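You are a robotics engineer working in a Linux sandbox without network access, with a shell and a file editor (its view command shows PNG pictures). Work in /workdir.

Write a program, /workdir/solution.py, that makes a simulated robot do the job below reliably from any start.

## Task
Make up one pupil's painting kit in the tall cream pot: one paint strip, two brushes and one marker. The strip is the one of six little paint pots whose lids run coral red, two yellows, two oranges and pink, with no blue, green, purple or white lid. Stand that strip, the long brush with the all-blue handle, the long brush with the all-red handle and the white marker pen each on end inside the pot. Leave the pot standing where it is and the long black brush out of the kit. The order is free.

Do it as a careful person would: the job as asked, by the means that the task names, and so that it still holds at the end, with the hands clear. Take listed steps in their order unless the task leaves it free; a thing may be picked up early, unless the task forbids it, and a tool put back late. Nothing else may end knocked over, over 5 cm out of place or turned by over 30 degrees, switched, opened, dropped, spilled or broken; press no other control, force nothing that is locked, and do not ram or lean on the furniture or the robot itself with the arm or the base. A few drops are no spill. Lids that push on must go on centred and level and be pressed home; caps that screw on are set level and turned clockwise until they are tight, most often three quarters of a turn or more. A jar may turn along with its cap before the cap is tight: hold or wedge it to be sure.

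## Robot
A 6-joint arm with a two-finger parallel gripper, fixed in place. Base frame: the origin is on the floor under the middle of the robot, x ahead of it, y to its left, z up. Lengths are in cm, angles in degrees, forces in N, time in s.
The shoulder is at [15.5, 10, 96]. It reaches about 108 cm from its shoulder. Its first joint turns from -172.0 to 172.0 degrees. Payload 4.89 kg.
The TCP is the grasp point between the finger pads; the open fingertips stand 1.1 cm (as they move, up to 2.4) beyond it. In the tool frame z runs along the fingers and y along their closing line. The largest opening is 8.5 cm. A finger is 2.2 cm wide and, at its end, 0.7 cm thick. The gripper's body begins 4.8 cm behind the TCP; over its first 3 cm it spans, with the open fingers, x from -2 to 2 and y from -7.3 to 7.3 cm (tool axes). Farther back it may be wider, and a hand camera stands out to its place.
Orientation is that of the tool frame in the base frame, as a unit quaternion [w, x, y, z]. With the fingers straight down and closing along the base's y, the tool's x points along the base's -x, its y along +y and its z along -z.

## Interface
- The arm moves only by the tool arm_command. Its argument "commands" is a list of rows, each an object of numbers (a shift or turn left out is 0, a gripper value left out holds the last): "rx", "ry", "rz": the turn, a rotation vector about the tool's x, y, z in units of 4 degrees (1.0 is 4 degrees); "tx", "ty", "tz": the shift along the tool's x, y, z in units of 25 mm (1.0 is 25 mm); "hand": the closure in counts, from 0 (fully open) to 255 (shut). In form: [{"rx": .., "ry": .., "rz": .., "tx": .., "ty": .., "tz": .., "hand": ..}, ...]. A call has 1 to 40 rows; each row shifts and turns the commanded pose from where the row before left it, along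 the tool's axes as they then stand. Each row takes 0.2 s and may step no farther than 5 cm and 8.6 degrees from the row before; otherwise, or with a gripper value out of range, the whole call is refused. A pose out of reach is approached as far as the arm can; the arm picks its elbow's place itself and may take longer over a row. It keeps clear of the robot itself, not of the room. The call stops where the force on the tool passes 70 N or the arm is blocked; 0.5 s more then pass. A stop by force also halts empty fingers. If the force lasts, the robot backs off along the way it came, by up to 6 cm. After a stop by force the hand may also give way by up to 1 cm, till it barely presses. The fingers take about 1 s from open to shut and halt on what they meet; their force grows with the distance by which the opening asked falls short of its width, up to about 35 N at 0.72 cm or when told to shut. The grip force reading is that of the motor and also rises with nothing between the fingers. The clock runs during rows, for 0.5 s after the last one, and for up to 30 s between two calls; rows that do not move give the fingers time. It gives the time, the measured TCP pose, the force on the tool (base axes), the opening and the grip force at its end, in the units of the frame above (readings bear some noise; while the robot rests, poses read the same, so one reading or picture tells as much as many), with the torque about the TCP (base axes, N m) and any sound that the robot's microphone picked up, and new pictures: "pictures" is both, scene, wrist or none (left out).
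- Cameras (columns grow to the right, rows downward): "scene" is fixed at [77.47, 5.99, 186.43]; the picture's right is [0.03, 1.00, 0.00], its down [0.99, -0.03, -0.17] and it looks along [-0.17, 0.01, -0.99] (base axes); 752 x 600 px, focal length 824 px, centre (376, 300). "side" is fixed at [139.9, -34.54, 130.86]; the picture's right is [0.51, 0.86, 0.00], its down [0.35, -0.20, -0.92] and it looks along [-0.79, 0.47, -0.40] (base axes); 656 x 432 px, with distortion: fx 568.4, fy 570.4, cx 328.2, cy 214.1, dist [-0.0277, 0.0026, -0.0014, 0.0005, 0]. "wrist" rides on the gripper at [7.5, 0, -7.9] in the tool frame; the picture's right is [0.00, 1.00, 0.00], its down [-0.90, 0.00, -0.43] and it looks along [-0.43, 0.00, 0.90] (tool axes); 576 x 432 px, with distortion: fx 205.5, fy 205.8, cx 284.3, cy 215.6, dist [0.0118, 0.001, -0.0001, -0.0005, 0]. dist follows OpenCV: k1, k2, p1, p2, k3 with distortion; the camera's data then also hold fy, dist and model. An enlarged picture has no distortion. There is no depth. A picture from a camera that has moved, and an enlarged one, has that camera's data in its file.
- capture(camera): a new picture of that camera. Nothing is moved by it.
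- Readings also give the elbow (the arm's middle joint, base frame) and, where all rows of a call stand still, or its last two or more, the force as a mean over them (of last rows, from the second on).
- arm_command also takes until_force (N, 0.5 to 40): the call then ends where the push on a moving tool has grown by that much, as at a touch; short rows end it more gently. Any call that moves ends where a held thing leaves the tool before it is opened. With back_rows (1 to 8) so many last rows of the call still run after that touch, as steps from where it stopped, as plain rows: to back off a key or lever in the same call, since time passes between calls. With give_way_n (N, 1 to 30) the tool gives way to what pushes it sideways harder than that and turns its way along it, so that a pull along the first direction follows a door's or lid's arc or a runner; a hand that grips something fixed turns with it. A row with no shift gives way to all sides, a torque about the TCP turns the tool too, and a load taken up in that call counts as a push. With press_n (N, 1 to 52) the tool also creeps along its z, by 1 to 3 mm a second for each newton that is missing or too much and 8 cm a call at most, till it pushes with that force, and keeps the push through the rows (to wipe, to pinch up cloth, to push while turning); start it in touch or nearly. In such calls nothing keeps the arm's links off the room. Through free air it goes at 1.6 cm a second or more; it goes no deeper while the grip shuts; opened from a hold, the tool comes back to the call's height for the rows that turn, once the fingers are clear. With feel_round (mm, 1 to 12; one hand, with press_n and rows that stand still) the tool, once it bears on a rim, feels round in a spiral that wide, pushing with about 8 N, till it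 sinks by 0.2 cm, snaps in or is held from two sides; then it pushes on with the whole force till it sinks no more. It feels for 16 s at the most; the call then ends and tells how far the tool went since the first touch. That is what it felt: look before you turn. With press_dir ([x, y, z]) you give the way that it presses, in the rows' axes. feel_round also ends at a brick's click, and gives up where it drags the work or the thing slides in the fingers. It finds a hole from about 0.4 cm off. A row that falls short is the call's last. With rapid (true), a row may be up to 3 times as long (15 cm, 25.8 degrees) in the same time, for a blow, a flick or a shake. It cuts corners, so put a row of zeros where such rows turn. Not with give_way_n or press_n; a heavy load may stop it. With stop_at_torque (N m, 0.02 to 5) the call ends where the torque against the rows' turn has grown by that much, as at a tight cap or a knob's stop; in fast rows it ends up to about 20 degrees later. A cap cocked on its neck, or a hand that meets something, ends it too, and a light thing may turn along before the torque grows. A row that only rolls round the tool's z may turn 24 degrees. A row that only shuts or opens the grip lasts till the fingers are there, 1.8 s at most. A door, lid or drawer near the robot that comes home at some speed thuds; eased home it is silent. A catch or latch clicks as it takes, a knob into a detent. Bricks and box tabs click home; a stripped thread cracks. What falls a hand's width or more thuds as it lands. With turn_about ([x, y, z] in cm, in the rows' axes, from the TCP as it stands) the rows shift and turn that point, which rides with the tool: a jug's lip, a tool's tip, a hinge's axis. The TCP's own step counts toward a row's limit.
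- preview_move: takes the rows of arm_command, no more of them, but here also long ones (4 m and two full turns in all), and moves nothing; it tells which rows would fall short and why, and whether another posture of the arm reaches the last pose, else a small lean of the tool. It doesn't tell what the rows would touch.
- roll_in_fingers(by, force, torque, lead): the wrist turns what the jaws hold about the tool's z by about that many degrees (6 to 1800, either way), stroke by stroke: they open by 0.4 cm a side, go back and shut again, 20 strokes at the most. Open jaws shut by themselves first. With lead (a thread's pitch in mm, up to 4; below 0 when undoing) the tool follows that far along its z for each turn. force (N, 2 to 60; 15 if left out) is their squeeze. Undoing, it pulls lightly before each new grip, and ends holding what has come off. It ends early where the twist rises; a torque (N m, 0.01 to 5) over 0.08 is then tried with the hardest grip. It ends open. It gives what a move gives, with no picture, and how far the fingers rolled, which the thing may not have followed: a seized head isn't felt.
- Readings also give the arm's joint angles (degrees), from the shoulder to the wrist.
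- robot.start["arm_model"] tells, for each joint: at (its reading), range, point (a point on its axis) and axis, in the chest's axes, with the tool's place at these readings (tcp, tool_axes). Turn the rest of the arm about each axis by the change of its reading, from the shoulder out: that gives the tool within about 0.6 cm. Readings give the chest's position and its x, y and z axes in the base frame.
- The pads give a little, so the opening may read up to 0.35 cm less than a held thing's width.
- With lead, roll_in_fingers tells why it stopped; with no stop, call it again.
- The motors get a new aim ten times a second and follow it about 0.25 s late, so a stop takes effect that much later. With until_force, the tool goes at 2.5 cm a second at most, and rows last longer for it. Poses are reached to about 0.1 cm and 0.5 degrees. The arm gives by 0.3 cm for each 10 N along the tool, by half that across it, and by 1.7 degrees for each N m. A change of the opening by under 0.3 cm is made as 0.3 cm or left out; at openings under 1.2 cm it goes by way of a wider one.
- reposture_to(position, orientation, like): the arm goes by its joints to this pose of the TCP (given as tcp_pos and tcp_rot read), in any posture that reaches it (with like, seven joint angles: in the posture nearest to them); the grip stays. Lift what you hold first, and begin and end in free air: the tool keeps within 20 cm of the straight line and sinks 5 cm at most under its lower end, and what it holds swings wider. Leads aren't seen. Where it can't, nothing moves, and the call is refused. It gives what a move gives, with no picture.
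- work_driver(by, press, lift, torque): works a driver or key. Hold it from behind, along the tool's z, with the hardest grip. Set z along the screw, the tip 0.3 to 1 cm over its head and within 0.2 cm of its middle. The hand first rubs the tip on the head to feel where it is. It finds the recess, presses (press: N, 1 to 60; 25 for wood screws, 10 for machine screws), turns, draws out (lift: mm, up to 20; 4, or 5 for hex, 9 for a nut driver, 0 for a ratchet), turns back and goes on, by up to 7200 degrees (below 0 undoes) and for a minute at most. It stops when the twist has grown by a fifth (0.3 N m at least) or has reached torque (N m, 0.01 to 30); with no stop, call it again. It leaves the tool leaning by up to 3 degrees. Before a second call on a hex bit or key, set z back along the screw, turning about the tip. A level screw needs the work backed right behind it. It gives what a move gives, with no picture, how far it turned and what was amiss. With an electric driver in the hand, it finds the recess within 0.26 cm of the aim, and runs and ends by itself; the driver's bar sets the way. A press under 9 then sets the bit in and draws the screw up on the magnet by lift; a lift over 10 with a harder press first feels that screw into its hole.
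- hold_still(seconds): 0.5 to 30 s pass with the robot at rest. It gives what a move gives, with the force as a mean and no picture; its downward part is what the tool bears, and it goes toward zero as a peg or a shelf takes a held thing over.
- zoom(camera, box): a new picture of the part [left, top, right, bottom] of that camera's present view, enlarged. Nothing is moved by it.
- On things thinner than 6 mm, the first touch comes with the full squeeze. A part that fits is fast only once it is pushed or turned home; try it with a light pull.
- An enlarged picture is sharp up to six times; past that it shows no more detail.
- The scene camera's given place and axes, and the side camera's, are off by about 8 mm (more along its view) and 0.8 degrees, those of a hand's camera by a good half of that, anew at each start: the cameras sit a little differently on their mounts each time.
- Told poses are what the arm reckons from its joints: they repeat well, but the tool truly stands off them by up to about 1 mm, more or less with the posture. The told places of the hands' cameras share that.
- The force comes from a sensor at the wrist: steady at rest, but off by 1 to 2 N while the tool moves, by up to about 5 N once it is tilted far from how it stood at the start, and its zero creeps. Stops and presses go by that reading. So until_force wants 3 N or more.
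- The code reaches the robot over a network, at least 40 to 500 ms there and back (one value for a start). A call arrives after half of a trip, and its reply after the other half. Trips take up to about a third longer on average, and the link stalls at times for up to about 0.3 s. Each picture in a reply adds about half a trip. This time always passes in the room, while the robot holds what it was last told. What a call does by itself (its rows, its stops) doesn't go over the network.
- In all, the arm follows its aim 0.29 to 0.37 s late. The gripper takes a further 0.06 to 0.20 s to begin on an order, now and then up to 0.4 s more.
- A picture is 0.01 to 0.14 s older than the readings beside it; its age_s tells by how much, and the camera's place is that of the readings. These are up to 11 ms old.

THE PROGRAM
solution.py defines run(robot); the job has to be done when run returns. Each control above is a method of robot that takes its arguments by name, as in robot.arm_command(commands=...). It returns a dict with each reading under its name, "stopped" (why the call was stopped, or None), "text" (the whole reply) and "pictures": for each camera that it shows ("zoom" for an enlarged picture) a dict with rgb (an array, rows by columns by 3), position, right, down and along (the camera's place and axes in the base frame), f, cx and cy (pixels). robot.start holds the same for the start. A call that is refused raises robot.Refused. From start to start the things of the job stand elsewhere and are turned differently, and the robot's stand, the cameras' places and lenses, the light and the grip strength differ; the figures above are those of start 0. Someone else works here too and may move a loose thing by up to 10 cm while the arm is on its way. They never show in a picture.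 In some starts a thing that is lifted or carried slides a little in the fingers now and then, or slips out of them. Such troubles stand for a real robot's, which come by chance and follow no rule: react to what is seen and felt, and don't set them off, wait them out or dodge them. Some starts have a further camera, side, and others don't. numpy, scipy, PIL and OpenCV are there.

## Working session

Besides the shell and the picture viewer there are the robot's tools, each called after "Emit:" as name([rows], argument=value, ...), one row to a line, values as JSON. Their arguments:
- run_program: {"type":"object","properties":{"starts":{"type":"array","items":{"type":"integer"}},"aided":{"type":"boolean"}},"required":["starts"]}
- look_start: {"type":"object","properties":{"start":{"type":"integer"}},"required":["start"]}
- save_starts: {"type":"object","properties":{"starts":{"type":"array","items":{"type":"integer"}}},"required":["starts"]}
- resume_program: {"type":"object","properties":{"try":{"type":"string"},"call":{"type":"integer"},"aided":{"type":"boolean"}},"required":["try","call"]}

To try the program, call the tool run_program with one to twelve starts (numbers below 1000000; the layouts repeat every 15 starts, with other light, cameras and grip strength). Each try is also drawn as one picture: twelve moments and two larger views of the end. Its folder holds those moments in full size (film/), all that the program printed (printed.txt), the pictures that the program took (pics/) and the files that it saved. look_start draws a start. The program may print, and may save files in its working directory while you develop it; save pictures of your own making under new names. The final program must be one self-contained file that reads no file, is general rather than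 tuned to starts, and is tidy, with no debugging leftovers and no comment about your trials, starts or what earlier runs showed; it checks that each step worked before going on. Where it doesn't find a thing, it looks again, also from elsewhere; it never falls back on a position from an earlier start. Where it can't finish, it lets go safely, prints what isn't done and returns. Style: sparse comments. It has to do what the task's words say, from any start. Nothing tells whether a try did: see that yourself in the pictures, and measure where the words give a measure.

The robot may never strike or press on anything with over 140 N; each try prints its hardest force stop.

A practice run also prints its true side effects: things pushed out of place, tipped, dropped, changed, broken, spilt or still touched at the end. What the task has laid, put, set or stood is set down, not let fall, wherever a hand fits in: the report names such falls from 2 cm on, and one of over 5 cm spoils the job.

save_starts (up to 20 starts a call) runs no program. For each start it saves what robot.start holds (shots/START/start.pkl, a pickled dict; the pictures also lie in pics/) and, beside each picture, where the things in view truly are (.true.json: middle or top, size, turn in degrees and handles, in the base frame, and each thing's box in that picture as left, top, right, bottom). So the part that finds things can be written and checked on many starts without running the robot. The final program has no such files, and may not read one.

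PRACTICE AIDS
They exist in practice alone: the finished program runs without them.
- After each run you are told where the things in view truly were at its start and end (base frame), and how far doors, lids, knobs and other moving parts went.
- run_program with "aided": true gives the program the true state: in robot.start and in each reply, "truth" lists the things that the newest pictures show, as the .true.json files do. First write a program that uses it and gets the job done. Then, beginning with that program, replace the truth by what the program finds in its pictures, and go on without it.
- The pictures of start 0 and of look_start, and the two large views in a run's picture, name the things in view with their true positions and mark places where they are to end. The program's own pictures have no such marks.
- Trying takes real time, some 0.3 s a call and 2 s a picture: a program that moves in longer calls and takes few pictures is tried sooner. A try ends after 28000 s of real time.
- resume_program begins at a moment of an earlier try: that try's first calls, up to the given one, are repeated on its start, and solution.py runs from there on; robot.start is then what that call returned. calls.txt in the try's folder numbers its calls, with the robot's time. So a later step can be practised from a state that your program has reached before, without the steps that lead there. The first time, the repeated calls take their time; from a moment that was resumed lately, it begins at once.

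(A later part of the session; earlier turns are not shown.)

```bash
cd /workdir; cat dev/p4_plan.py dev/p5_job.py dev/log.py
```

```text
# ---------------------------------------------------------------- planning

CAMERA = np.array([7.5, 0.0, -7.9])
FINGERTIP, PAD_HALF = 2.35, 1.1


def chain(a, b, radius):
    a, b = np.array(a, float), np.array(b, float)
    return [(*point, radius) for point in np.linspace(a, b, int(norm(b - a) / (1.2 * radius)) + 2)]


def hand_balls(opening):
    """Balls that cover the hand, in the tool's frame; the pads come first."""
    half, knuckle = opening / 2, 5.3 + 0.13 * opening
    corners = [np.array([x, y, 1]) for x, y in product((-1, 1), repeat=2)]
    pads = [ball for k in corners for ball in chain(k * [0.65, half + 0.4, 1.9], k * [0.65, half + 0.5, -1], 0.5)]
    rest = chain((0, 0, -10.5), (0, 0, -24), 4.4) + chain((0, -3, -7.5), (0, 3, -7.5), 2.2)
    rest += [(8.7, 0, -10, 2.4), (5.5, 0, -11.5, 1.6), (-4, 0, -10, 2.7)]
    for k in corners:
        rest += chain(k * [0.6, half + 2.2, -2.4], k * [0.6, knuckle, -7], 1.0)
        rest += chain(k * [0.9, half + 1.0, -2.2], k * [0.9, 1.8, -6.5], 1.0)
    return np.array(pads), np.array(rest)


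def shortfall(value, wanted):
    return np.maximum(1 - value / wanted, 0) ** 2


class World:
    """What is known to be on the table, and how far a pose of the arm keeps from it."""

    def __init__(self, kin):
        self.kin = kin
        self.pot = None
        self.inside, self.lying = {}, {}
        self.tops = np.zeros((0, 3))
        self.tree = cKDTree(self.tops)

    def map_clutter(self, views, centre):
        renewed = np.all([view.shows(self.tops) for view in views], axis=0)
        tops = np.vstack([self.tops[~renewed], relief(views, centre)])
        keep = norm((tops - self.pot)[:, :2]) > np.where(tops[:, 2] > POT_RIM - 1, 12, POT_OUTER + 1.5)
        for rod in self.lying.values():
            keep &= rod.distance(tops) > 1.3
        self.tops = tops[keep]
        columns = np.vstack([self.tops - drop * UP for drop in np.arange(0, 30, 0.7)])
        self.tree = cKDTree(np.unique(np.round(columns[columns[:, 2] > TABLE], 2), axis=0))

    def distance(self, points, ignore=None):
        gaps = np.minimum(self.tree.query(points, distance_upper_bound=10)[0] - 0.2, 10)
        rods = [rod for rod in (*self.inside.values(), *self.lying.values()) if rod.kind is not ignore]
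        for rod in rods:
            gaps = np.minimum(gaps, rod.distance(points))
        if self.pot is not None:
            aside = np.abs(norm((points - self.pot)[..., :2]) - (POT_INNER + POT_OUTER) / 2) - 0.2
            gaps = np.minimum(gaps, np.hypot(np.maximum(aside, 0), np.maximum(points[..., 2] - POT_RIM, 0)))
        return gaps

    def clearances(self, p, R, opening, held=None, ignore=None):
        """Free room round the pads, and round the rest of the arm with what it holds."""
        def placed(balls):
            return p[:, None] + balls[:, :3] @ R.transpose(0, 2, 1), balls[:, 3]

        pads, rest = hand_balls(opening)
        if held is not None:
            rest = np.vstack([rest, held.balls()])
        _, elbow, first, centre = self.kin.solve(p, R)
        side = np.cross(UP, unit((first - self.kin.base) * [1, 1, 0]))
        joints = [centre, first + self.kin.aside * side, first + self.kin.aside / 2 * side, first,
                  *(first + share * (elbow - first) for share in (0.2, 0.4, 0.6))]
        points, radii = placed(rest)
        points = np.concatenate([points, np.stack(joints, axis=1)], axis=1)
        radii = np.concatenate([radii, np.full(len(joints), 6.5)])
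        body = np.minimum(self.distance(points, ignore), points[..., 2] - TABLE) - radii
        points, radii = placed(pads)
        return (self.distance(points, ignore) - radii).min(axis=-1), body.min(axis=-1)

    def within_reach(self, p, R):
        inward = unit((self.kin.base - p) * [1, 1, 0])
        tries = p + np.arange(0, 40)[:, None] * inward
        return tries[np.argmax(self.kin.slack(tries, np.broadcast_to(R, (40, 3, 3))) > 4)], R

    def route(self, start, goal, opening, held=None):
        """Poses to go through: straight if that is clear, otherwise over the top."""
        def room(poses):
            p, R = map(np.concatenate, zip(*(self.kin.path(a, b, np.linspace(0, 1, 25))
                                             for a, b in zip(poses, poses[1:]))))
            slack = self.kin.slack(p, R)
            gaps = np.minimum(*self.clearances(p, R, opening, held))
            if slack.min() < min(0, slack[0], slack[-1]) - 1:
                return -np.inf
            ends = np.minimum(gaps[0] + 0.2 * norm(p - p[0]), gaps[-1] + 0.2 * norm(p - p[-1]))
            return (gaps - np.minimum(ends, 3.5)).min()

        top = max(start[0][2], goal[0][2])
        ways = [[start, goal]]
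        for height in top + np.arange(0, 25, 6):
            up, over = (self.within_reach(np.append(p[:2], height), R) for p, R in (start, goal))
            plumb = frame(-UP, -heading(bearing(up[0] + over[0] - 2 * self.kin.base)))
            ways += [[start, over, goal], [start, up, goal], [start, up, over, goal],
                     [start, up, self.within_reach((up[0] + over[0]) / 2, plumb), over, goal]]
        rooms = []
        for way in ways:
            rooms.append(room(way))
            if rooms[-1] > -0.3:
                break
        if max(rooms) < -2.5:
            raise Setback("there is no clear way")
        return ways[int(np.argmax(rooms))][1:]


@dataclass
class Grip:
    """`foot` is +1 if the thing's first end goes down into the pot; `camera` is +1 if it faces that end."""
    foot: int
    hold: float
    tilt: float
    camera: int

    def pose(self, rod):
        kind = rod.kind
        spot = rod.at(self.hold if self.foot > 0 else kind.length - self.hold)
        down_end = unit(-self.foot * rod.axis * [1, 1, 0])
        tilt = np.radians(self.tilt)
        R = frame(np.sin(tilt) * down_end - np.cos(tilt) * UP, self.camera * down_end)
        ground = spot[2] - kind.rest if spot[2] > TABLE + kind.rest + 0.5 else TABLE
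        p = spot - (FINGERTIP - 0.4) * R[:, 2] + 0.9 * np.sin(tilt) * down_end
        p[2] = ground + FINGERTIP * np.cos(tilt) + PAD_HALF * abs(np.sin(tilt))
        return p, R


def open_width(kind):
    return kind.widths[1] + 1.3


def grips(world, rod):
    """Ways to take the lying thing, as (cost, grip), cheapest first."""
    kind = rod.kind
    options = [Grip(*values) for values in product((1, -1), kind.holds, kind.tilts, (1, -1))]
    options = [grip for grip in options if grip.tilt * grip.camera > -10]
    p, R = map(np.array, zip(*(grip.pose(rod) for grip in options)))
    slack = np.minimum(world.kin.slack(p - 0.4 * UP, R), world.kin.slack(p + 5 * UP, R))
    pads, body = np.min([world.clearances(p + rise * UP, R, open_width(kind), ignore=kind)
                         for rise in (0, 2.5, 5, 8, 12)], axis=0)
    costs = 8 * shortfall(pads, 0.7) + 10 * shortfall(body, 2.0) + shortfall(slack, 8)
    costs += [kind.holds[grip.hold] + kind.tilts[grip.tilt] + (grip.camera < 0) * 1.5
              + (grip.foot < 0) * kind.upside_down for grip in options]
    fine = (slack > 0) & (pads > -0.3) & (body > 0.2)
    return [(costs[i], options[i]) for i in np.argsort(costs) if fine[i]]


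def lanes(world, kind, failed):
    """Straight ways down to the pot's floor past what stands in it, as costs, feet and upward axes."""
    along = np.arange(0.4, 24, 0.8)
    radii = np.maximum.accumulate(kind.radius(along))
    feet = world.pot + disc(POT_INNER - radii[0] - 0.35, 0.3) + (POT_FLOOR - POT_RIM) * UP
    mouths = world.pot + disc(POT_INNER - radii[-1] - 0.35, 0.3)
    feet, mouths = np.repeat(feet, len(mouths), axis=0), np.tile(mouths, (len(feet), 1))
    axes = unit(mouths - feet)
    points = feet[:, None] + along[:, None] * axes[:, None]
    free = np.full(len(feet), 5.0)
    for rod in world.inside.values():
        free = np.minimum(free, (rod.distance(points) - radii).min(axis=-1))
    floor_gap = POT_INNER - radii[0] - norm((feet - world.pot)[:, :2])
    rim_gap = POT_INNER - radii[-1] / axes[:, 2] - norm((mouths - world.pot)[:, :2])
    outward = np.degrees(dot(axes, unit(mouths - world.pot)))
    costs = 2.5 * shortfall(free, 1.0) + 4 * shortfall(np.minimum(floor_gap, rim_gap), 0.6)
    costs += 0.3 * rim_gap + 0.5 * shortfall(outward, 9) + 0.02 * np.degrees(np.arccos(axes[:, 2]))
    ways = np.hstack([feet, mouths])
    for foot, axis in failed:
        costs += 2 * shortfall(norm(ways - np.append(foot, foot + axis * (POT_RIM - foot[2]) / axis[2])), 2.5)
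    chosen, left = [], costs.copy()
    while len(chosen) < 16 and left.min() < costs.min() + 2.5:
        chosen.append(np.argmin(left))
        left[norm(ways - ways[chosen[-1]]) < 1.0] = np.inf
    return costs[chosen], feet[chosen], axes[chosen]


@dataclass
class Placing:
    cost: float
    pose: tuple
    foot: np.ndarray
    axis: np.ndarray

    def raised(self, by):
        return self.pose[0] + by * self.axis, self.pose[1]


APPROACH, WITHDRAW = 14.0, 5.0


def foot_of(held, grip):
    return held.ends[0 if grip.foot > 0 else 1]


def placing(world, held, grip, ways, near):
    """The best lane and side of the hand for standing the held thing in the pot, or None."""
    turns = np.arange(0, 360, 15.0)
    costs, feet, axes = (np.repeat(values, len(turns), axis=0) for values in ways)
    R = frame(axes, heading(np.resize(turns, len(axes)))) @ frame(grip.foot * held.axis, UP).T
    p = feet - R @ foot_of(held, grip)
    slack = np.min([world.kin.slack(p + shift, R) for shift in (0, APPROACH * axes, -WITHDRAW * R[..., 2])], axis=0)
    fine = slack > 0
    if not fine.any():
        return None
    costs, feet, axes, p, R, slack = (values[fine] for values in (costs, feet, axes, p, R, slack))
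    shifts = [rise * axes for rise in (0, 2, 4.5, 8)] + [-back * R[..., 2] for back in (2, WITHDRAW)]
    pads, body = np.min([world.clearances(p + shift, R, open_width(held.kind), ignore=held.kind)
                         for shift in shifts], axis=0)
    swing = np.abs(world.kin.solve(p, R)[0] - world.kin.solve(*near)[0])[:, 3:].sum(axis=-1)
    costs = costs + 3 * shortfall(pads, 1.0) + 6 * shortfall(body, 2.0) + shortfall(slack, 15) + swing / 400
    costs[body < 0] = np.inf
    best = np.argmin(costs)
    return Placing(costs[best], (p[best], R[best]), feet[best], axes[best]) if body[best] >= 0 else None


def choose_grip(world, rod, avoided):
    """The grip that is best for both taking the thing and standing it in the pot."""
    ways = lanes(world, rod.kind, [])
    best, least = None, np.inf
    for cost, grip in sorted(((cost + 1.5 * avoided.count(grip), grip) for cost, grip in grips(world, rod)),
                             key=lambda option: option[0]):
        if cost + ways[0].min() + 0.5 >= least:
            break
        pose = grip.pose(rod)
        plan = placing(world, rod.seen_from(pose), grip, ways, pose)
        if plan and cost + plan.cost < least:
            best, least = grip, cost + plan.cost
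    if best is None:
        raise Setback("no grip on it is within reach and clear of the other things")
    return best


# ---------------------------------------------------------------- the job

SURVEY_BOX, CLOSE_BOX = (104, 0, 464, 240), (134, 0, 434, 330)
ATTEMPTS = 5


class Job:
    def __init__(self, robot):
        self.robot = robot
        self.arm = Arm(robot)
        self.world = World(self.arm.kin)
        self.mounts = {"wrist": np.zeros(6), "scene": np.zeros(6)}
        self.scene = View(robot.start["pictures"]["scene"], "scene", self.mounts["scene"])
        self.held = None
        self.taken_at = None
        self.avoided = {kind: [] for kind in KIT}

    # looking

    def zoom(self, camera, box):
        reply = self.robot.zoom(camera=camera, box=[int(edge) for edge in box])
        return View(reply["pictures"]["zoom"], camera, self.mounts[camera])

    def scene_view(self, centre=None, half=0):
        size = np.array(self.scene.rgb.shape[1::-1])
        if centre is None:
            return self.zoom("scene", (0, 0, *size))
        reach = np.minimum(half * self.scene.f / norm(centre - self.scene.eye), size / 2)
        middle = np.clip(self.scene.project(centre), reach, size - reach)
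        return self.zoom("scene", (*(middle - reach), *(middle + reach)))

    def travel(self, goal, step=4.0):
        way = self.world.route(self.arm.pose, goal, self.arm.width, self.held)
        self.check(self.arm.move(*way, step=step))

    def check(self, stopped):
        if self.held and self.arm.width < 0.5 * self.held.kind.widths[0]:
            self.held = None
            raise Setback("it slipped out of the fingers")
        if stopped:
            raise Setback(f"the arm {stopped}")

    def viewpoint(self, target, aside=0.0, height=45.0, roll=0.0):
        """A pose whose hand camera looks at the target from above, or from as near to that as it reaches."""
        target = np.append(target[:2], TABLE)
        out = unit((target - self.arm.kin.base) * [1, 1, 0])
        eyes = target + aside * np.cross(UP, out) + height * UP - np.arange(-2, 60)[:, None] * out
        R = frame(target - eyes, -heading(bearing(out) + roll)) @ Rotation.from_euler("y", 6, degrees=True).as_matrix()
        p = eyes - R @ CAMERA
        best = np.argmax(self.arm.kin.slack(p, R) > 8)
        return p[best], R[best]

    def survey(self, target):
        """Three views from the corners of a small level triangle."""
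        p, R = self.viewpoint(target)
        out = bearing(p - self.arm.kin.base)
        views = []
        for shift in (0 * UP, 5.5 * heading(out + 150), 5.5 * heading(out - 150)):
            self.travel((p + shift, R))
            views.append(self.zoom("wrist", SURVEY_BOX))
        return views

    def search_views(self):
        """Ever more ways of looking at the table: the scene camera with the arm out of its way, then the hand's."""
        yield self.scene_view()
        height, width = self.scene.rgb.shape[:2]
        for side in (55, -55):
            self.travel(self.viewpoint(self.arm.kin.base + 50 * heading(side)))
            yield self.scene_view()
            for left, top in product((0, 0.42 * width), (0, 0.42 * height)):
                yield self.zoom("scene", (left, top, left + 0.58 * width, top + 0.58 * height))
        for reach, sides in ((50, range(-70, 71, 35)), (82, range(75, -76, -25))):
            for side in sides:
                self.travel(self.viewpoint(self.arm.kin.base + reach * heading(side)))
                yield self.zoom("wrist", SURVEY_BOX)

    def on_table(self, points):
        return ((norm((points - self.arm.kin.base)[..., :2]) < 108)
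                & (norm((points - self.world.pot)[..., :2]) > POT_OUTER))

    def pot_views(self, centre):
        views = self.survey(centre)
        for side in (1, -1):
            self.travel(self.viewpoint(centre, aside=13 * side, height=41, roll=-75 * side))
            views.append(self.zoom("wrist", SURVEY_BOX))
        return views

    def guess_pot(self):
        for view in self.search_views():
            seeds = pot_seeds(view)
            if len(seeds):
                centre, score = find_pot([view], seeds)
                if score > 0.45:
                    yield centre

    def set_up(self):
        """Find the pot, and correct both cameras by the grain of the table round it."""
        for guess in self.guess_pot():
            views = self.pot_views(guess)
            self.travel(self.viewpoint(guess, aside=-30))
            calibrate([views[0], *views[2:], self.scene_view(guess, 40)], self.mounts, guess)
            centre, score = find_pot(views, guess + disc(14, 0.25))
            if score > 0.5:
                self.world.pot = centre
                self.world.map_clutter(views[:3], centre)
                return
        raise Setback("the pot was not found")

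    def inspect(self, kind):
        """Look into the pot and note what stands in it, and how."""
        world = self.world
        for guess in chained([world.pot], self.guess_pot()):
            views = self.pot_views(guess)
            centre, score = find_pot(views, guess + disc(14, 0.25))
            if score > 0.4:
                break
        else:
            raise Setback("the pot was not found")
        world.pot = centre
        for other in {*world.inside, kind}:
            rod = fit_standing(other, views, centre, world.inside.pop(other, None))
            if rod.score > other.sure * 0.5:
                world.inside[other] = rod
                world.lying.pop(other, None)
        world.map_clutter(views[:3], centre)

    def locate(self, kind):
        """Find the thing on the table, and measure it and its surroundings from above."""
        def guesses():
            if kind in self.world.lying:
                yield self.world.lying.pop(kind)
            for view in self.search_views():
                rod = find_lying(kind, [view], self.on_table)
                if rod and rod.score > 0.6 * kind.sure:
                    yield rod

        wrong = []
        for guess in guesses():
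            if any(guess.gap(other) < 2 for other in wrong):
                continue
            rod = guess
            for _ in range(3):
                centre = rod.middle
                views = self.survey(centre)
                rod = find_lying(kind, views, self.on_table)
                if not rod or rod.score < 0.6 * kind.sure or norm(rod.middle - centre) < 7:
                    break
            if rod and rod.score > kind.sure:
                self.world.lying = {kind: rod}
                for other in (*KIT, BLACK_BRUSH):
                    if other is not kind and other not in self.world.inside:
                        near = find_lying(other, views, lambda points: norm(points - rod.middle) < 22)
                        if near and near.score > other.sure:
                            self.world.lying[other] = near
                self.world.map_clutter(views, centre)
                return rod
            wrong.append(guess)
        raise Setback("it was not found")

    # handling

    def still_there(self, rod):
        view = self.zoom("wrist", CLOSE_BOX)
        now = fit_near(rod, view)
        share = view.shows(rod.balls()[:, :3]).mean()
        if now.score < 0.8 * share * rod.kind.sure or now.gap(rod) > 1.5:
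            raise Setback("it no longer lies where it was seen")
        return now

    def pick(self, rod):
        kind, arm = rod.kind, self.arm
        grip = choose_grip(self.world, rod, self.avoided[kind])
        arm.open_to(open_width(kind))
        p, R = grip.pose(rod)
        self.travel(self.world.within_reach(p + 12 * UP, R))
        rod = self.still_there(rod)
        p, R = grip.pose(rod)
        self.check(arm.move((p + 5 * UP, R), (p + 2.5 * UP, R), step=2))
        rod = self.still_there(rod)
        p, R = grip.pose(rod)
        self.check(arm.move((p + 2.5 * UP, R)))
        touched = arm.move((p + 0.5 * UP, R), step=0.3, until_force=3)
        touched = touched or arm.move((p - 0.35 * UP, R), step=0.1, until_force=3)
        if touched and arm.pose[0][2] > p[2] + 0.35:
            self.avoided[kind].append(grip)
            raise Setback("a finger came down on something")
        height = arm.pose[0][2] if touched else p[2]
        arm.move((np.append(p[:2], height + 0.06 * kind.widths[1]), R))
        arm.open_to(0)
        if not kind.widths[0] <= arm.width <= kind.widths[1]:
            self.avoided[kind].append(grip)
            arm.open_to(open_width(kind))
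            raise Setback("the fingers did not close on it properly")
        self.taken_at = arm.pose
        held = rod.seen_from(arm.pose)
        self.held = Rod(kind, held.first * [1, 0, 1], unit(held.axis * [1, 0, 1]))
        del self.world.lying[kind]
        p, R = arm.pose
        self.check(arm.move((p + 4 * UP, R), self.world.within_reach(p + 12 * UP, R), step=2))
        return grip

    def look_before_placing(self):
        """Measure the held thing and the pot again; tells whether either has shifted."""
        world, pose = self.world, self.arm.pose
        views = [self.zoom("wrist", CLOSE_BOX), self.scene_view(world.pot + 6 * UP, 20)]
        held = fit_held(self.held, pose, views)
        shifted = held.score > 0.5 * held.kind.sure and held.gap(self.held) > 0.4
        if shifted:
            self.held = held
        centre, score = find_pot(views, world.pot + disc(12, 0.25))
        if score > 0.3 and norm(centre - world.pot) > 0.5:
            for rod in world.inside.values():
                rod.first = rod.first + centre - world.pot
            world.pot, shifted = centre, True
        return shifted

    def stand(self, grip):
        arm, world, kind = self.arm, self.world, self.held.kind
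        failed = []
        for _ in range(10):
            plan = placing(world, self.held, grip, lanes(world, kind, failed), arm.pose)
            if plan is None:
                raise Setback("it cannot be brought into the pot as it is held")
            self.travel(plan.raised(APPROACH), step=3)
            if self.look_before_placing():
                continue
            if not arm.move(plan.raised(2), step=0.35, until_force=3.5):
                arm.move(plan.raised(-0.8), step=0.15, until_force=3.5)
            self.check(None)
            short = (arm.pose[0] - plan.pose[0]) @ plan.axis
            if short < 0.8 + 0.25 * len(failed):
                self.check(arm.shift(0.1 * plan.axis))
                world.inside[kind] = self.held.carried(arm.pose)
                self.held = None
                arm.open_to(arm.width + 1.4)
                arm.shift(-WITHDRAW * arm.pose[1][:, 2], step=1)
                return
            failed.append((plan.foot, plan.axis))
            self.check(arm.move(plan.raised(APPROACH), step=1))
        raise Setback("it did not get down to the pot's floor")

    def let_go(self):
        """Lay what is still held back where it was taken, and lift the hand clear."""
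        arm = self.arm
        if self.held:
            p, R = self.taken_at
            try:
                self.travel(self.world.within_reach(p + 12 * UP, R), step=3)
                arm.move((p + 4 * UP, R), (p + 0.1 * UP, R), step=0.4, until_force=4)
            except Setback:
                arm.shift(-30 * UP, step=0.4, until_force=4)
            self.held = None
            arm.open_to(arm.width + 1.4)
        p, R = arm.pose
        if p[2] < TABLE + 12:
            arm.move((p + 4 * UP, R), self.world.within_reach(np.append(p[:2], TABLE + 15), R), step=2)

    def work(self):
        self.set_up()
        tries = dict.fromkeys(KIT, 0)
        while todo := [kind for kind in KIT if kind not in self.world.inside and tries[kind] < ATTEMPTS]:
            kind = todo[0]
            tries[kind] += 1
            self.taken_at = None
            try:
                self.stand(self.pick(self.locate(kind)))
            except Setback as setback:
                print(f"{kind.name}: {setback}")
                self.let_go()
            if self.taken_at:
                self.inspect(kind)


def run(robot):
    job = Job(robot)
    try:
        job.work()
    except (Setback, robot.Refused) as trouble:
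        print(f"stopping: {trouble}")
        job.let_go()
    missing = [kind.name for kind in KIT if kind not in job.world.inside]
    print("not done, not standing in the pot: " + ", ".join(missing) if missing else "the kit stands in the pot")


# ======== dev logging ========
import pickle, time, traceback
np.set_printoptions(precision=2, suppress=True, linewidth=200)
_N={'white marker':'white marker pen','paint strip':'warm paint strip','blue brush':'blue round brush','red brush':'red round brush','black brush':'black round brush'}
_L={'ev':[], 'T':{}, 'job':None, 'n':0}
def _pv(v): return dict(jpg=cv2.imencode('.png',v.rgb)[1],camera=v.camera,mount=v.mount.copy(),f=v.f,centre=v.centre,told_eye=v.told_eye,told_axes=v.told_axes)
def _pr(r): return None if r is None else (r.kind.name,r.first,r.axis,r.score)
def _say(*a):
    j=_L['job']; print(f"[{_L['n']} {j.arm.state['clock']:.0f}s]",*a)
def _cmp(rod):
    t=_L['T'].get(_N[rod.kind.name])
    s=f"{rod.kind.name} mid {rod.middle} az {bearing(rod.axis*np.sign(rod.axis[2]+.2)):.0f} el {np.degrees(np.arcsin(abs(rod.axis[2]))):.0f} low {rod.ends[:,2].min():.1f} sc {rod.score:.2f}"
    if t: s+=f" | err {rod.middle-t['centre']} yaw {t['yaw']} tilt {t['tilt']} z {t['foot_top_z']}"
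    return s
class _Rob:
    def __init__(s,r): s.r=r; s.start=r.start; s.Refused=r.Refused
    def __getattr__(s,n):
        def f(**kw):
            out=getattr(s.r,n)(**kw); _L['n']+=1
            if n=='zoom' and 'truth' in out: _L['T'].update({t['name']:t for t in out['truth']})
            if out.get('stopped'): _say('   stop:',out['stopped'][:60],out['tcp_pos'],out['ft_force'],out['width'])
            elif n=='arm_command' and list(kw['commands'][0])==['hand']: _say('   width',out['width'],out['tcp_pos'],out['ft_force'])
            if 'sound' in out.get('text','').lower(): _say('   ',[l for l in out['text'].split('\n') if 'sound' in l.lower()])
            return out
        return f
def _wrap(name,after):
    g=globals(); f=g[name]
    def w(*a,**k):
        t=time.process_time(); r=f(*a,**k); after(r,time.process_time()-t,*a,**k); return r
    g[name]=w
def _ev(kind,**k): _L['ev'].append(dict(k,what=kind,n=_L['n'],truth=dict(_L['T'])))
_wrap('calibrate',lambda r,t,v,m,c:_say('calib',r[0],round(r[1],3),m['wrist'],m['scene'],f'{t:.0f}s'))
def _a(r,t,v,seeds):
    tp=_L['T'].get('brush pot'); _say('pot',r[0][:2],round(r[1],2),'err',r[0][:2]-tp['centre'][:2] if tp else '',[round(float(rim_match(r[0][None,:2],[x])[0]),2) for x in v])
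_wrap('find_pot',_a)
def _a(r,t,kind,v,allowed):
    if r and (r.score>.1): _say('lying',v[0].camera,_cmp(r))
    if len(v)>1 and kind in KIT and r and r.score>.1: _ev('lying',views=[_pv(x) for x in v],rod=_pr(r))
_wrap('find_lying',_a)
def _a(r,t,rod,v): _say('near',_cmp(r),'gap',round(r.gap(rod),2)); _ev('near',views=[_pv(v)],rod=_pr(r),before=_pr(rod))
_wrap('fit_near',_a)
def _a(r,t,held,pose,v):
    _say('held',_cmp(r.carried(pose)),'gap',round(r.gap(held),2)); _say('  was',_cmp(held.carried(pose)))
    _ev('held',views=[_pv(x) for x in v],rod=_pr(r),before=_pr(held),pose=pose,pot=_L['job'].world.pot)
_wrap('fit_held',_a)
def _a(r,t,kind,v,pot,before=None):
    _say('stand',_cmp(r)); _ev('stand',views=[_pv(x) for x in v] if _L.get('lv') is not v else None,rod=_pr(r),before=_pr(before),pot=pot); _L['lv']=v
_wrap('fit_standing',_a)
def _a(r,t,w,rod,av):
    p,R=r.pose(rod); _say('grip',r,'q',w.kin.solve(p,R)[0].round(),'clear',np.ravel(w.clearances(p[None],R[None],open_width(rod.kind),ignore=rod.kind)),f'{t:.0f}s')
_wrap('choose_grip',_a)
def _a(r,t,w,held,grip,ways,near):
    if _L['job'].held is not None and r:
        p,R=r.pose; free=min([(o.distance(r.foot+np.arange(0,20,.5)[:,None]*r.axis)-held.kind.radius(np.arange(0,20,.5))).min() for o in w.inside.values()]+[9])
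        _say(f'place cost {r.cost:.2f} foot',(r.foot-w.pot)[:2],'axis',r.axis,'toolz',R[:,2],'q',w.kin.solve(p,R)[0].round(),'clear',np.ravel(w.clearances(p[None],R[None],open_width(held.kind))),f'free {free:.2f} z {p[2]:.2f}')
_wrap('placing',_a)
_init=Job.__init__
def _i(s,r): _init(s,r); _L['job']=s
Job.__init__=_i
_run=run
def run(robot):
    import builtins, io, sys
    out=sys.stdout; buf=io.StringIO(); sys.stdout=buf
    try: _run(_Rob(robot))
    except Exception: traceback.print_exc(file=buf)
    finally:
        sys.stdout=out
        open('log.txt','w').write(buf.getvalue()); pickle.dump(_L['ev'],open('ev.pkl','wb'))
        print('\n'.join(l[:150] for l in buf.getvalue().split('\n') if not l.startswith('['))[-700:], 'cpu',round(time.process_time()))
```

Emit:
run_program(starts=[0], aided=true)

```text
start 0: the program ran to its end; ended at 744 s after 370 calls; force stops 0; side effects: none; picture: runs/006_start0/film.png
truly, at the start (base frame, cm): warm paint strip middle [64.1, -19.0, 75.8], turned -65.0 degrees; brush pot middle [66.7, 13.4, 80.0], turned 99.0 degrees; blue round brush middle [85.2, 31.5, 75.5], turned -130.0 degrees; red round brush middle [82.2, 34.2, 75.5], turned -130.0 degrees; white marker pen middle [74.0, -11.1, 75.7], turned -118.0 degrees; lemon paint lid middle [62.3, -15.2, 76.7], turned to -0.0 degrees (shut 0.0, open 150.0); yellow paint lid middle [63.5, -17.8, 76.7], turned to -0.0 degrees (shut 0.0, open 150.0); coral paint lid middle [61.1, -12.6, 76.7], turned to -0.0 degrees (shut 0.0, open 150.0); amber paint lid middle [64.7, -20.3, 76.7], turned to -0.0 degrees (shut 0.0, open 150.0); orange paint lid middle [65.9, -22.9, 76.7], turned to -0.0 degrees (shut 0.0, open 150.0); pink paint lid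 middle [67.1, -25.5, 76.7], turned to -0.0 degrees (shut 0.0, open 150.0)
truly, at the end (base frame, cm): warm paint strip middle [67.4, 12.1, 83.2], turned -35.0 degrees; brush pot middle [66.8, 13.4, 80.0], turned 98.0 degrees; blue round brush middle [69.6, 12.9, 85.2], turned -43.0 degrees; red round brush middle [65.0, 15.6, 85.6], turned 151.0 degrees; white marker pen middle [65.2, 11.6, 82.6], turned 171.0 degrees; pink paint lid middle [69.9, 11.4, 89.9], turned to -0.0 degrees (shut 0.0, open 150.0); orange paint lid middle [69.0, 12.0, 87.2], turned to -0.0 degrees (shut 0.0, open 150.0); amber paint lid middle [68.2, 12.6, 84.6], turned to -0.0 degrees (shut 0.0, open 150.0); yellow paint lid middle [67.3, 13.2, 82.0], turned to -0.0 degrees (shut 0.0, open 150.0); lemon paint lid middle [66.5, 13.8, 79.4], turned to -0.0 degrees (shut 0.0, open 150.0); coral paint lid middle [65.6, 14.5, 76.7], turned to -0.0 degrees (shut 0.0, open 150.0); leaf canvas block middle [90.5, 11.3, 75.8], turned -47.0 degrees; sponge middle [60.8, 28.3, 76.6]; black round brush middle [79.1, 37.0, 75.5], turned -130.0 degrees
truly, parts that move: lemon paint lid turns from 0 (shut) to 150 (open) degrees: -0 at the start, -0 to -0 on the way, -0 at the end; yellow paint lid turns from 0 (shut) to 150 (open) degrees: -0 at the start, -0 to -0 on the way, -0 at the end; coral paint lid turns from 0 (shut) to 150 (open) degrees: -0 at the start, -0 to -0 on the way, -0 at the end; amber paint lid turns from 0 (shut) to 150 (open) degrees: -0 at the start, -0 to -0 on the way, -0 at the end; orange paint lid turns from 0 (shut) to 150 (open) degrees: -0 at the start, -0 to 0.3 on the way, -0 at the end; pink paint lid turns from 0 (shut) to 150 (open) degrees: -0 at the start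, -0 to -0 on the way, -0 at the end; ink pad lid turns from 0 (shut) to 175 (open) degrees: 175 at the start, 175 to 175 on the way, 175 at the end
paint strip: it was not found
paint strip: it was not found
paint strip: it was not found
paint strip: it was not found
not done, not standing in the pot: paint strip
 cpu 185
```

```bash
cd /workdir; ls runs/006_start0; cut -c1-230 $(find runs/006_start0 -name log.txt) | head -130
```

```text
calls.txt
ev.pkl
film
film.png
log.txt
pics
printed.txt
solution.py
[1 0s] pot [66.36 12.76] 1.34 err [-0.34 -0.64] [1.34]
[13 21s] calib 1344 0.022 [-0.22 -0.05 -1.53 -0.22  0.07  0.21] [ 0.61 -0.12 -0.03 -0.23  0.03 -0.31] 16s
[13 21s] pot [66.63 13.47] 1.36 err [-0.07  0.07] [1.35, 1.4, 1.45, 1.31, 1.3]
[14 21s] lying scene white marker mid [ 73.87 -11.01  75.79] az 62 el 1 low 75.7 sc 0.66 | err [-0.13  0.09  0.09] yaw -118.0 tilt 0 z [75.0, 76.5]
[20 47s] lying wrist white marker mid [ 73.88 -11.06  75.84] az -118 el 1 low 75.8 sc 0.88 | err [-0.12  0.04  0.14] yaw -118.0 tilt 0 z [75.0, 76.5]
[20 47s] lying wrist paint strip mid [ 63.94 -19.02  76.38] az -65 el 1 low 76.3 sc 0.62 | err [-0.16 -0.02  0.58] yaw -65.0 tilt 0 z [75.0, 76.6]
[20 47s] lying wrist blue brush mid [74.87 -9.35 75.42] az -118 el 0 low 75.4 sc 0.17 | err [-10.33 -40.85  -0.08] yaw -130.0 tilt 1 z [74.8, 76.1]
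[20 47s] grip Grip(foot=1, hold=12.0, tilt=25, camera=1) q [-34.  40.  97. 134.  65.  84.] clear [4.55 3.21] 0s
[21 47s]    width 2.88 [76.14, -14.06, 111.31] [0.1, 0.4, -0.3]
[23 64s] near white marker mid [ 73.88 -11.11  75.87] az -118 el 1 low 75.8 sc 0.90 | err [-0.12 -0.01  0.17] yaw -118.0 tilt 0 z [75.0, 76.5] gap 0.07
[25 67s] near white marker mid [ 73.89 -11.06  75.91] az -118 el 1 low 75.8 sc 0.81 | err [-0.11  0.04  0.21] yaw -118.0 tilt 0 z [75.0, 76.5] gap 0.07
[28 71s]    stop: stopped in row 9: the force on the tool changed by as much a [71.25, -15.85, 77.59] [0.6, 0.0, 1.5] 2.88
[30 75s]    width 1.48 [71.35, -15.87, 77.66] [0.7, 0.7, 0.7]
[31 80s] place cost 0.65 foot [-0.9 -0.6] axis [ 0.12 -0.12  0.98] toolz [ 0.17 -0.82 -0.54] q [ 18.  37.  96. 123. 146.  96.] clear [0.95 2.27] free 9.00 z 88.04
[34 84s] held white marker mid [68.37  9.88 95.77] az -23 el 84 low 88.8 sc 0.49 | err [-0.13  0.08 -0.33] yaw -17.0 tilt 88 z [89.0, 103.2] gap 1.2
[34 84s]   was white marker mid [68.3  10.33 96.19] az -45 el 80 low 89.3 sc 0.00 | err [-0.2   0.53  0.09] yaw -17.0 tilt 88 z [89.0, 103.2]
[34 84s] pot [66.66 13.44] 0.47 err [-0.04  0.04] [0.27, 0.68]
[34 84s] place cost 0.38 foot [0.6 0. ] axis [ 0.13 -0.03  0.99] toolz [ 0.16 -0.83 -0.54] q [ 19.  39.  90. 117. 146.  97.] clear [1.22 3.19] free 9.00 z 88.50
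[37 89s] held white marker mid [69.94 12.87 96.58] az -33 el 83 low 89.6 sc 0.41 | err [ 0.04  0.17 -0.12] yaw -9.0 tilt 89 z [89.6, 103.8] gap 0.46
[37 89s]   was white marker mid [69.83 12.82 96.39] az -13 el 83 low 89.4 sc 0.49 | err [-0.07  0.12 -0.31] yaw -9.0 tilt 89 z [89.6, 103.8]
[37 89s] pot [66.64 13.44] 0.97 err [-0.06  0.04] [0.66, 1.27]
[37 89s] place cost 0.42 foot [ 0.  -0.6] axis [-0.03 -0.13  0.99] toolz [ 0.02 -0.82 -0.58] q [ 18.  38.  88. 105. 142. 116.] clear [1.35 2.9 ] free 9.00 z 88.39
[40 94s] held white marker mid [65.75  9.71 97.49] az -96 el 86 low 90.5 sc 0.18 | err [-0.15 -0.39  0.99] yaw -81.0 tilt 85 z [89.4, 103.5] gap 1.45
[40 94s]   was white marker mid [66.01 10.23 96.37] az -104 el 83 low 89.4 sc 0.41 | err [ 0.11  0.13 -0.13] yaw -81.0 tilt 85 z [89.4, 103.5]
[40 94s] pot [66.66 13.44] 0.78 err [-0.04  0.04] [0.41, 1.16]
[42 104s]    stop: stopped in row 17: the force on the tool changed by as much  [66.37, 13.18, 88.44] [-0.6, 0.1, -1.0] 1.44
[44 110s]    width 2.8 [66.36, 13.18, 88.53] [-0.8, 0.2, -1.6]
[55 130s] pot [66.62 13.47] 1.35 err [-0.08  0.07] [1.33, 1.39, 1.43, 1.27, 1.33]
[55 130s] stand white marker mid [66.12 12.54 83.57] az 38 el 89 low 76.6 sc 0.43 | err [-0.18  0.04  0.97] yaw -19.0 tilt 90 z [75.6, 89.6]
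[61 145s] lying wrist paint strip mid [ 64.   -18.99  76.38] az -65 el 1 low 76.3 sc 0.69 | err [-0.1   0.01  0.58] yaw -65.0 tilt 0 z [75.0, 76.6]
[61 145s] grip Grip(foot=1, hold=13.9, tilt=25, camera=1) q [-38.  46.  79. 102.  79.  25.] clear [0.85 1.77] 1s
[62 145s]    width 4.12 [66.38, -22.74, 111.06] [0.2, 0.6, -0.7]
[64 155s] near paint strip mid [ 64.   -18.98  76.36] az -65 el 1 low 76.3 sc 0.80 | err [-0.1   0.02  0.56] yaw -65.0 tilt 0 z [75.0, 76.6] gap 0.06
[66 158s] near paint strip mid [ 63.96 -18.94  76.35] az -66 el 1 low 76.3 sc 0.87 | err [-0.14  0.06  0.55] yaw -65.0 tilt 0 z [75.0, 76.6] gap 0.1
[69 162s]    stop: stopped in row 8: the force on the tool changed by as much a [66.53, -24.58, 77.45] [0.6, -0.2, 0.6] 4.12
[71 166s]    width 2.56 [66.5, -24.62, 77.65] [0.1, -0.2, 0.3]
[72 170s] place cost 2.02 foot [0.3 1.2] axis [0.03 0.   1.  ] toolz [-0.25 -0.88 -0.41] q [ 19.  52.  60.  60. 139. 147.] clear [1.46 3.5 ] free 0.44 z 89.88
[75 176s] held paint strip mid [67.77 14.64 97.64] az -53 el 87 low 89.5 sc 0.47 | err [ 0.07  0.34 -0.16] yaw 23.0 tilt 92 z [89.6, 106.0] gap 0.44
[75 176s]   was paint strip mid [67.71 14.71 97.74] az -7 el 88 low 89.6 sc 0.00 | err [ 0.01  0.41 -0.06] yaw 23.0 tilt 92 z [89.6, 106.0]
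[75 176s] pot [66.64 13.42] 0.75 err [-0.06  0.02] [0.32, 1.18]
[75 176s] place cost 1.54 foot [0.3 1.2] axis [0.03 0.   1.  ] toolz [-0.25 -0.89 -0.37] q [ 19.  54.  57.  56. 140. 151.] clear [1.78 3.5 ] free 0.44 z 89.92
[78 180s] held paint strip mid [67.71 14.68 97.72] az 12 el 88 low 89.6 sc 0.47 | err [ 0.01  0.38 -0.18] yaw 57.0 tilt 95 z [89.6, 106.1] gap 0.1
[78 180s]   was paint strip mid [67.73 14.68 97.64] az -4 el 89 low 89.5 sc 0.47 | err [ 0.03  0.38 -0.26] yaw 57.0 tilt 95 z [89.6, 106.1]
[78 180s] pot [66.65 13.42] 0.7 err [-0.05  0.02] [0.21, 1.18]
[79 180s]    stop: stopped in row 4: the force on the tool changed by as much a [68.06, 16.28, 103.4] [-0.6, -0.5, -1.5] 2.52
[80 184s] place cost 2.31 foot [1.2 0.6] axis [-0.06  0.06  1.  ] toolz [-0.22 -0.92 -0.33] q [ 20.  54.  59.  55. 142. 159.] clear [2.17 3.5 ] free 0.41 z 89.79
[83 185s] held paint strip mid [66.39 15.53 97.74] az 135 el 86 low 89.6 sc 0.48 | err [ 0.09  0.43 -0.06] yaw 107.0 tilt 97 z [89.6, 106.1] gap 0.26
[83 185s]   was paint strip mid [66.41 15.4  97.59] az 135 el 85 low 89.5 sc 0.47 | err [ 0.11  0.3  -0.21] yaw 107.0 tilt 97 z [89.6, 106.1]
[83 185s] pot [66.65 13.44] 0.74 err [-0.05  0.04] [0.19, 1.28]
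[84 185s]    stop: stopped in row 4: the force on the tool changed by as much a [66.32, 17.4, 103.21] [-0.5, -0.8, -3.7] 2.52
[85 190s] place cost 2.65 foot [-0.9  1.2] axis [0.09 0.03 0.99] toolz [-0.27 -0.91 -0.32] q [ 20.  56.  54.  50. 140. 152.] clear [2.32 3.5 ] free 0.40 z 89.78
[88 191s] held paint strip mid [67.87 15.44 97.66] az 26 el 84 low 89.6 sc 0.48 | err [ 0.17  0.44 -0.14] yaw 44.0 tilt 98 z [89.6, 106.1] gap 0.3
[88 191s]   was paint strip mid [67.76 15.28 97.53] az 22 el 84 low 89.4 sc 0.47 | err [ 0.06  0.28 -0.27] yaw 44.0 tilt 98 z [89.6, 106.1]
[88 191s] pot [66.65 13.44] 0.71 err [-0.05  0.04] [0.18, 1.23]
[90 201s]    stop: stopped in row 17: the force on the tool changed by as much  [67.45, 16.76, 89.7] [-0.9, -0.7, -2.3] 2.52
[92 206s]    width 3.92 [67.47, 16.78, 89.8] [-1.1, -0.9, -3.4]
[103 227s] pot [66.6  13.49] 0.99 err [-0.1   0.09] [1.07, 1.03, 1.1, 0.88, 0.85]
[103 227s] stand paint strip mid [67.97 13.43 83.15] az -30 el 66 low 75.7 sc 0.11 | err [-0.23  0.53  0.05] yaw -23.0 tilt 82 z [75.1, 91.1]
[103 227s] stand white marker mid [65.64 10.99 83.55] az -176 el 88 low 76.6 sc 0.42 | err [-0.26 -0.51  0.95] yaw -120.0 tilt 84 z [75.6, 89.7]
[108 236s] lying scene paint strip mid [76.35  9.24 76.5 ] az 156 el 0 low 76.5 sc 0.11 | err [ 8.15 -3.66 -6.6 ] yaw -23.0 tilt 82 z [75.1, 91.1]
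[110 236s] lying scene paint strip mid [75.91  9.08 76.5 ] az 153 el 0 low 76.5 sc 0.10 | err [ 7.71 -3.82 -6.6 ] yaw -23.0 tilt 82 z [75.1, 91.1]
[114 246s] lying scene paint strip mid [76.35  9.23 76.51] az 156 el 0 low 76.5 sc 0.11 | err [ 8.15 -3.67 -6.59] yaw -23.0 tilt 82 z [75.1, 91.1]
[116 246s] lying scene paint strip mid [76.09  9.26 76.5 ] az 155 el 0 low 76.5 sc 0.10 | err [ 7.89 -3.64 -6.6 ] yaw -23.0 tilt 82 z [75.1, 91.1]
[124 263s] lying wrist paint strip mid [82.   -0.82 76.51] az 108 el 0 low 76.5 sc 0.14 | err [ 13.8  -13.72  -6.59] yaw -23.0 tilt 82 z [75.1, 91.1]
[132 278s] lying wrist paint strip mid [68.29 12.07 77.12] az -73 el 6 low 76.3 sc 0.26 | err [ 0.09 -0.83 -5.98] yaw -23.0 tilt 82 z [75.1, 91.1]
[140 289s] lying wrist paint strip mid [67.67 23.76 76.5 ] az -92 el 0 low 76.5 sc 0.14 | err [-0.53 10.86 -6.6 ] yaw -23.0 tilt 82 z [75.1, 91.1]
paint strip: it was not found
[151 311s] lying scene paint strip mid [75.88  9.14 76.5 ] az 154 el 0 low 76.5 sc 0.11 | err [ 7.68 -3.76 -6.6 ] yaw -23.0 tilt 82 z [75.1, 91.1]
[153 311s] lying scene paint strip mid [75.9   9.07 76.5 ] az 153 el 0 low 76.5 sc 0.10 | err [ 7.7  -3.83 -6.6 ] yaw -23.0 tilt 82 z [75.1, 91.1]
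[157 321s] lying scene paint strip mid [76.34  9.23 76.5 ] az 156 el 0 low 76.5 sc 0.11 | err [ 8.14 -3.67 -6.6 ] yaw -23.0 tilt 82 z [75.1, 91.1]
[159 321s] lying scene paint strip mid [75.9   9.08 76.49] az 153 el 0 low 76.5 sc 0.10 | err [ 7.7  -3.82 -6.61] yaw -23.0 tilt 82 z [75.1, 91.1]
[167 339s] lying wrist paint strip mid [81.91 -0.73 76.51] az 108 el 0 low 76.5 sc 0.14 | err [ 13.71 -13.63  -6.59] yaw -23.0 tilt 82 z [75.1, 91.1]
[175 353s] lying wrist paint strip mid [67.74 11.86 76.65] az -68 el 3 low 76.3 sc 0.25 | err [-0.46 -1.04 -6.45] yaw -23.0 tilt 82 z [75.1, 91.1]
[183 365s] lying wrist paint strip mid [67.56 23.81 76.51] az -91 el 0 low 76.5 sc 0.14 | err [-0.64 10.91 -6.59] yaw -23.0 tilt 82 z [75.1, 91.1]
paint strip: it was not found
[194 386s] lying scene paint strip mid [76.35  9.23 76.5 ] az 156 el 0 low 76.5 sc 0.11 | err [ 8.15 -3.67 -6.6 ] yaw -23.0 tilt 82 z [75.1, 91.1]
[196 386s] lying scene paint strip mid [76.42  9.25 76.5 ] az 155 el 0 low 76.5 sc 0.11 | err [ 8.22 -3.65 -6.6 ] yaw -23.0 tilt 82 z [75.1, 91.1]
[200 397s] lying scene paint strip mid [76.35  9.24 76.51] az 156 el 0 low 76.5 sc 0.11 | err [ 8.15 -3.66 -6.59] yaw -23.0 tilt 82 z [75.1, 91.1]
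[202 397s] lying scene paint strip mid [75.91  9.08 76.5 ] az 153 el 0 low 76.5 sc 0.10 | err [ 7.71 -3.82 -6.6 ] yaw -23.0 tilt 82 z [75.1, 91.1]
[210 416s] lying wrist paint strip mid [79.94 -1.07 76.5 ] az 90 el 0 low 76.5 sc 0.14 | err [ 11.74 -13.97  -6.6 ] yaw -23.0 tilt 82 z [75.1, 91.1]
[218 430s] lying wrist paint strip mid [68.18 12.23 76.62] az -73 el 1 low 76.5 sc 0.25 | err [-0.02 -0.67 -6.48] yaw -23.0 tilt 82 z [75.1, 91.1]
[226 440s] lying wrist paint strip mid [67.5  23.81 76.49] az -90 el 0 low 76.5 sc 0.14 | err [-0.7  10.91 -6.61] yaw -23.0 tilt 82 z [75.1, 91.1]
paint strip: it was not found
[237 460s] lying scene paint strip mid [76.02  8.99 76.5 ] az 153 el 0 low 76.5 sc 0.11 | err [ 7.82 -3.91 -6.6 ] yaw -23.0 tilt 82 z [75.1, 91.1]
[239 460s] lying scene paint strip mid [75.9   9.08 76.5 ] az 153 el 0 low 76.5 sc 0.10 | err [ 7.7  -3.82 -6.6 ] yaw -23.0 tilt 82 z [75.1, 91.1]
[243 471s] lying scene paint strip mid [75.88  9.13 76.49] az 154 el 0 low 76.5 sc 0.11 | err [ 7.68 -3.77 -6.61] yaw -23.0 tilt 82 z [75.1, 91.1]
[245 471s] lying scene paint strip mid [75.91  9.08 76.5 ] az 153 el 0 low 76.5 sc 0.10 | err [ 7.71 -3.82 -6.6 ] yaw -23.0 tilt 82 z [75.1, 91.1]
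[253 488s] lying wrist paint strip mid [82.05 -0.83 76.5 ] az 108 el 0 low 76.5 sc 0.14 | err [ 13.85 -13.73  -6.6 ] yaw -23.0 tilt 82 z [75.1, 91.1]
[261 502s] lying wrist paint strip mid [67.95 12.08 76.89] az -70 el 4 low 76.4 sc 0.23 | err [-0.25 -0.82 -6.21] yaw -23.0 tilt 82 z [75.1, 91.1]
[269 512s] lying wrist paint strip mid [67.5  23.85 76.51] az -91 el 0 low 76.5 sc 0.14 | err [-0.7  10.95 -6.59] yaw -23.0 tilt 82 z [75.1, 91.1]
paint strip: it was not found
[276 522s] lying scene blue brush mid [85.09 31.46 75.38] az -130 el 0 low 75.3 sc 0.56 | err [-0.11 -0.04 -0.12] yaw -130.0 tilt 1 z [74.8, 76.1]
[282 537s] lying wrist blue brush mid [85.1  31.45 75.3 ] az -130 el 1 low 75.2 sc 0.52 | err [-0.1  -0.05 -0.2 ] yaw -130.0 tilt 1 z [74.8, 76.1]
[282 537s] lying wrist red brush mid [82.01 34.21 75.32] az -130 el 1 low 75.2 sc 0.60 | err [-0.19  0.01 -0.18] yaw -130.0 tilt 1 z [74.8, 76.1]
[282 537s] lying wrist black brush mid [78.91 36.88 75.4 ] az -130 el 1 low 75.2 sc 0.66 | err [-0.19 -0.12 -0.1 ] yaw -130.0 tilt 1 z [74.8, 76.1]
[282 537s] grip Grip(foot=1, hold=15.0, tilt=15, camera=1) q [  7.  51.  75. 138.  80. 138.] clear [1.62 2.92] 1s
[283 537s]    width 2.4 [79.4, 26.24, 113.2] [0.4, 0.9, 0.4]
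[285 557s] near blue brush mid [84.97 31.36 75.32] az -129 el 1 low 75.2 sc 0.82 | err [-0.23 -0.14 -0.18] yaw -130.0 tilt 1 z [74.8, 76.1] gap 0.16
[287 560s] near blue brush mid [84.82 31.22 75.29] az -130 el 1 low 75.2 sc 0.90 | err [-0.38 -0.28 -0.21] yaw -130.0 tilt 1 z [74.8, 76.1] gap 0.22
[290 564s]    stop: stopped in row 9: the force on the tool changed by as much a [81.82, 27.55, 77.57] [0.5, 0.9, 0.7] 2.4
[292 568s]    width 0.92 [81.81, 27.61, 77.69] [0.8, 1.7, 1.0]
[293 572s] place cost 0.73 foot [1.2 0.6] axis [ 0.06 -0.16  0.99] toolz [-0.28 -0.88 -0.4 ] q [ 17.  53.  56.  57. 139. 143.] clear [1.47 3.5 ] free 2.12 z 90.92
[296 576s] held blue brush mid [69.21 10.12 99.63] az -65 el 80 low 89.2 sc 0.38 | err [-0.19 -0.28  0.33] yaw -65.0 tilt 81 z [88.8, 109.8] gap 0.37
[296 576s]   was blue brush mid [69.41 10.19 99.71] az -69 el 80 low 89.3 sc 0.00 | err [ 0.01 -0.21  0.41] yaw -65.0 tilt 81 z [88.8, 109.8]
[296 576s] pot [66.57 13.46] 0.34 err [-0.13  0.06] [0.0, 0.67]
[298 587s]    stop: stopped in row 14: the force on the tool changed by as much  [69.38, 13.95, 91.25] [-0.4, 0.0, -2.9] 0.88
[300 592s]    width 2.24 [69.38, 13.95, 91.35] [-0.5, 0.1, -3.0]
[311 613s] pot [66.62 13.49] 0.95 err [-0.18  0.09] [0.99, 0.97, 1.09, 0.86, 0.87]
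[311 613s] stand blue brush mid [69.49 12.7  85.28] az -45 el 69 low 75.4 sc 0.26 | err [-0.01 -0.1   0.18] yaw -45.0 tilt 68 z [75.4, 94.9]
[311 613s] stand white marker mid [65.09 11.59 84.72] az -146 el 89 low 77.7 sc 0.38 | err [-0.31  0.09  2.12] yaw 174.0 tilt 89 z [75.6, 89.7]
[317 634s] lying wrist red brush mid [81.98 34.27 75.6 ] az -130 el 2 low 75.2 sc 0.58 | err [-0.22  0.07  0.1 ] yaw -130.0 tilt 1 z [74.8, 76.1]
[317 634s] lying wrist black brush mid [78.92 36.91 75.51] az -130 el 2 low 75.2 sc 0.65 | err [-0.18 -0.09  0.01] yaw -130.0 tilt 1 z [74.8, 76.1]
[317 634s] grip Grip(foot=1, hold=16.0, tilt=0, camera=-1) q [ 13.  52.  69. 121.  90. -37.] clear [1.52 1.32] 1s
[318 634s]    width 2.24 [77.28, 29.1, 113.1] [0.2, 1.4, -0.2]
[320 646s] near red brush mid [82.04 34.27 75.59] az -130 el 2 low 75.2 sc 0.67 | err [-0.16  0.07  0.09] yaw -130.0 tilt 1 z [74.8, 76.1] gap 0.06
[322 649s] near red brush mid [81.96 34.16 75.58] az -130 el 2 low 75.1 sc 0.53 | err [-0.24 -0.04  0.08] yaw -130.0 tilt 1 z [74.8, 76.1] gap 0.14
[325 654s]    stop: stopped in row 8: the force on the tool changed by as much a [78.34, 29.84, 77.37] [0.0, 1.0, 0.5] 2.24
[327 657s]    width 0.92 [78.33, 29.86, 77.45] [0.1, 1.1, -0.3]
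[328 661s] place cost 0.81 foot [-0.6  0.3] axis [-0.13  0.06  0.99] toolz [-0.26 -0.97 -0.01] q [ 21.  63.  48.  22. 144.   7.] clear [1.61 3.5 ] free 1.25 z 91.39
[331 669s] held red brush mid [ 62.65  15.31 100.04] az 177 el 86 low 89.7 sc 0.30 | err [-0.15  0.01  0.44] yaw 165.0 tilt 90 z [89.3, 109.9] gap 1.0
[331 669s]   was red brush mid [62.85 15.38 99.77] az 154 el 82 low 89.5 sc 0.00 | err [0.05 0.08 0.17] yaw 165.0 tilt 90 z [89.3, 109.9]
[331 669s] pot [66.68 13.44] 0.58 err [-0.12  0.04] [0.0, 1.16]
[331 669s] place cost 0.86 foot [-0.6  0.3] axis [-0.13  0.06  0.99] toolz [-0.26 -0.96  0.03] q [ 22.  65.  45.  17. 143.  14.] clear [1.92 2.43] free 1.25 z 90.99
[334 674s] held red brush mid [63.09 15.32 97.68] az 157 el 86 low 87.4 sc 0.38 | err [-0.11  0.02 -1.52] yaw 154.0 tilt 92 z [89.0, 109.4] gap 2.09
[334 674s]   was red brush mid [62.98 15.37 99.61] az 153 el 82 low 89.4 sc 0.30 | err [-0.22  0.07  0.41] yaw 154.0 tilt 92 z [89.0, 109.4]
[334 674s] pot [66.67 13.44] 0.55 err [-0.13  0.04] [0.0, 1.11]
[334 674s] place cost 0.50 foot [-0.9  0. ] axis [-0.13  0.    0.99] toolz [-0.26 -0.97 -0.01] q [ 21.  60.  51.  22. 144.  14.] clear [1.29 3.5 ] free 0.83 z 92.96
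[337 678s] held red brush mid [62.77 13.45 98.15] az 176 el 85 low 87.8 sc 0.38 | err [ 0.07  0.05 -3.15] yaw 165.0 tilt 90 z [91.1, 111.4] gap 1.7
[337 678s]   was red brush mid [62.68 13.47 99.75] az -180 el 83 low 89.5 sc 0.38 | err [-0.02  0.07 -1.55] yaw 165.0 tilt 90 z [91.1, 111.4]
[337 678s] pot [66.68 13.45] 0.55 err [-0.12  0.05] [0.0, 1.1]
```

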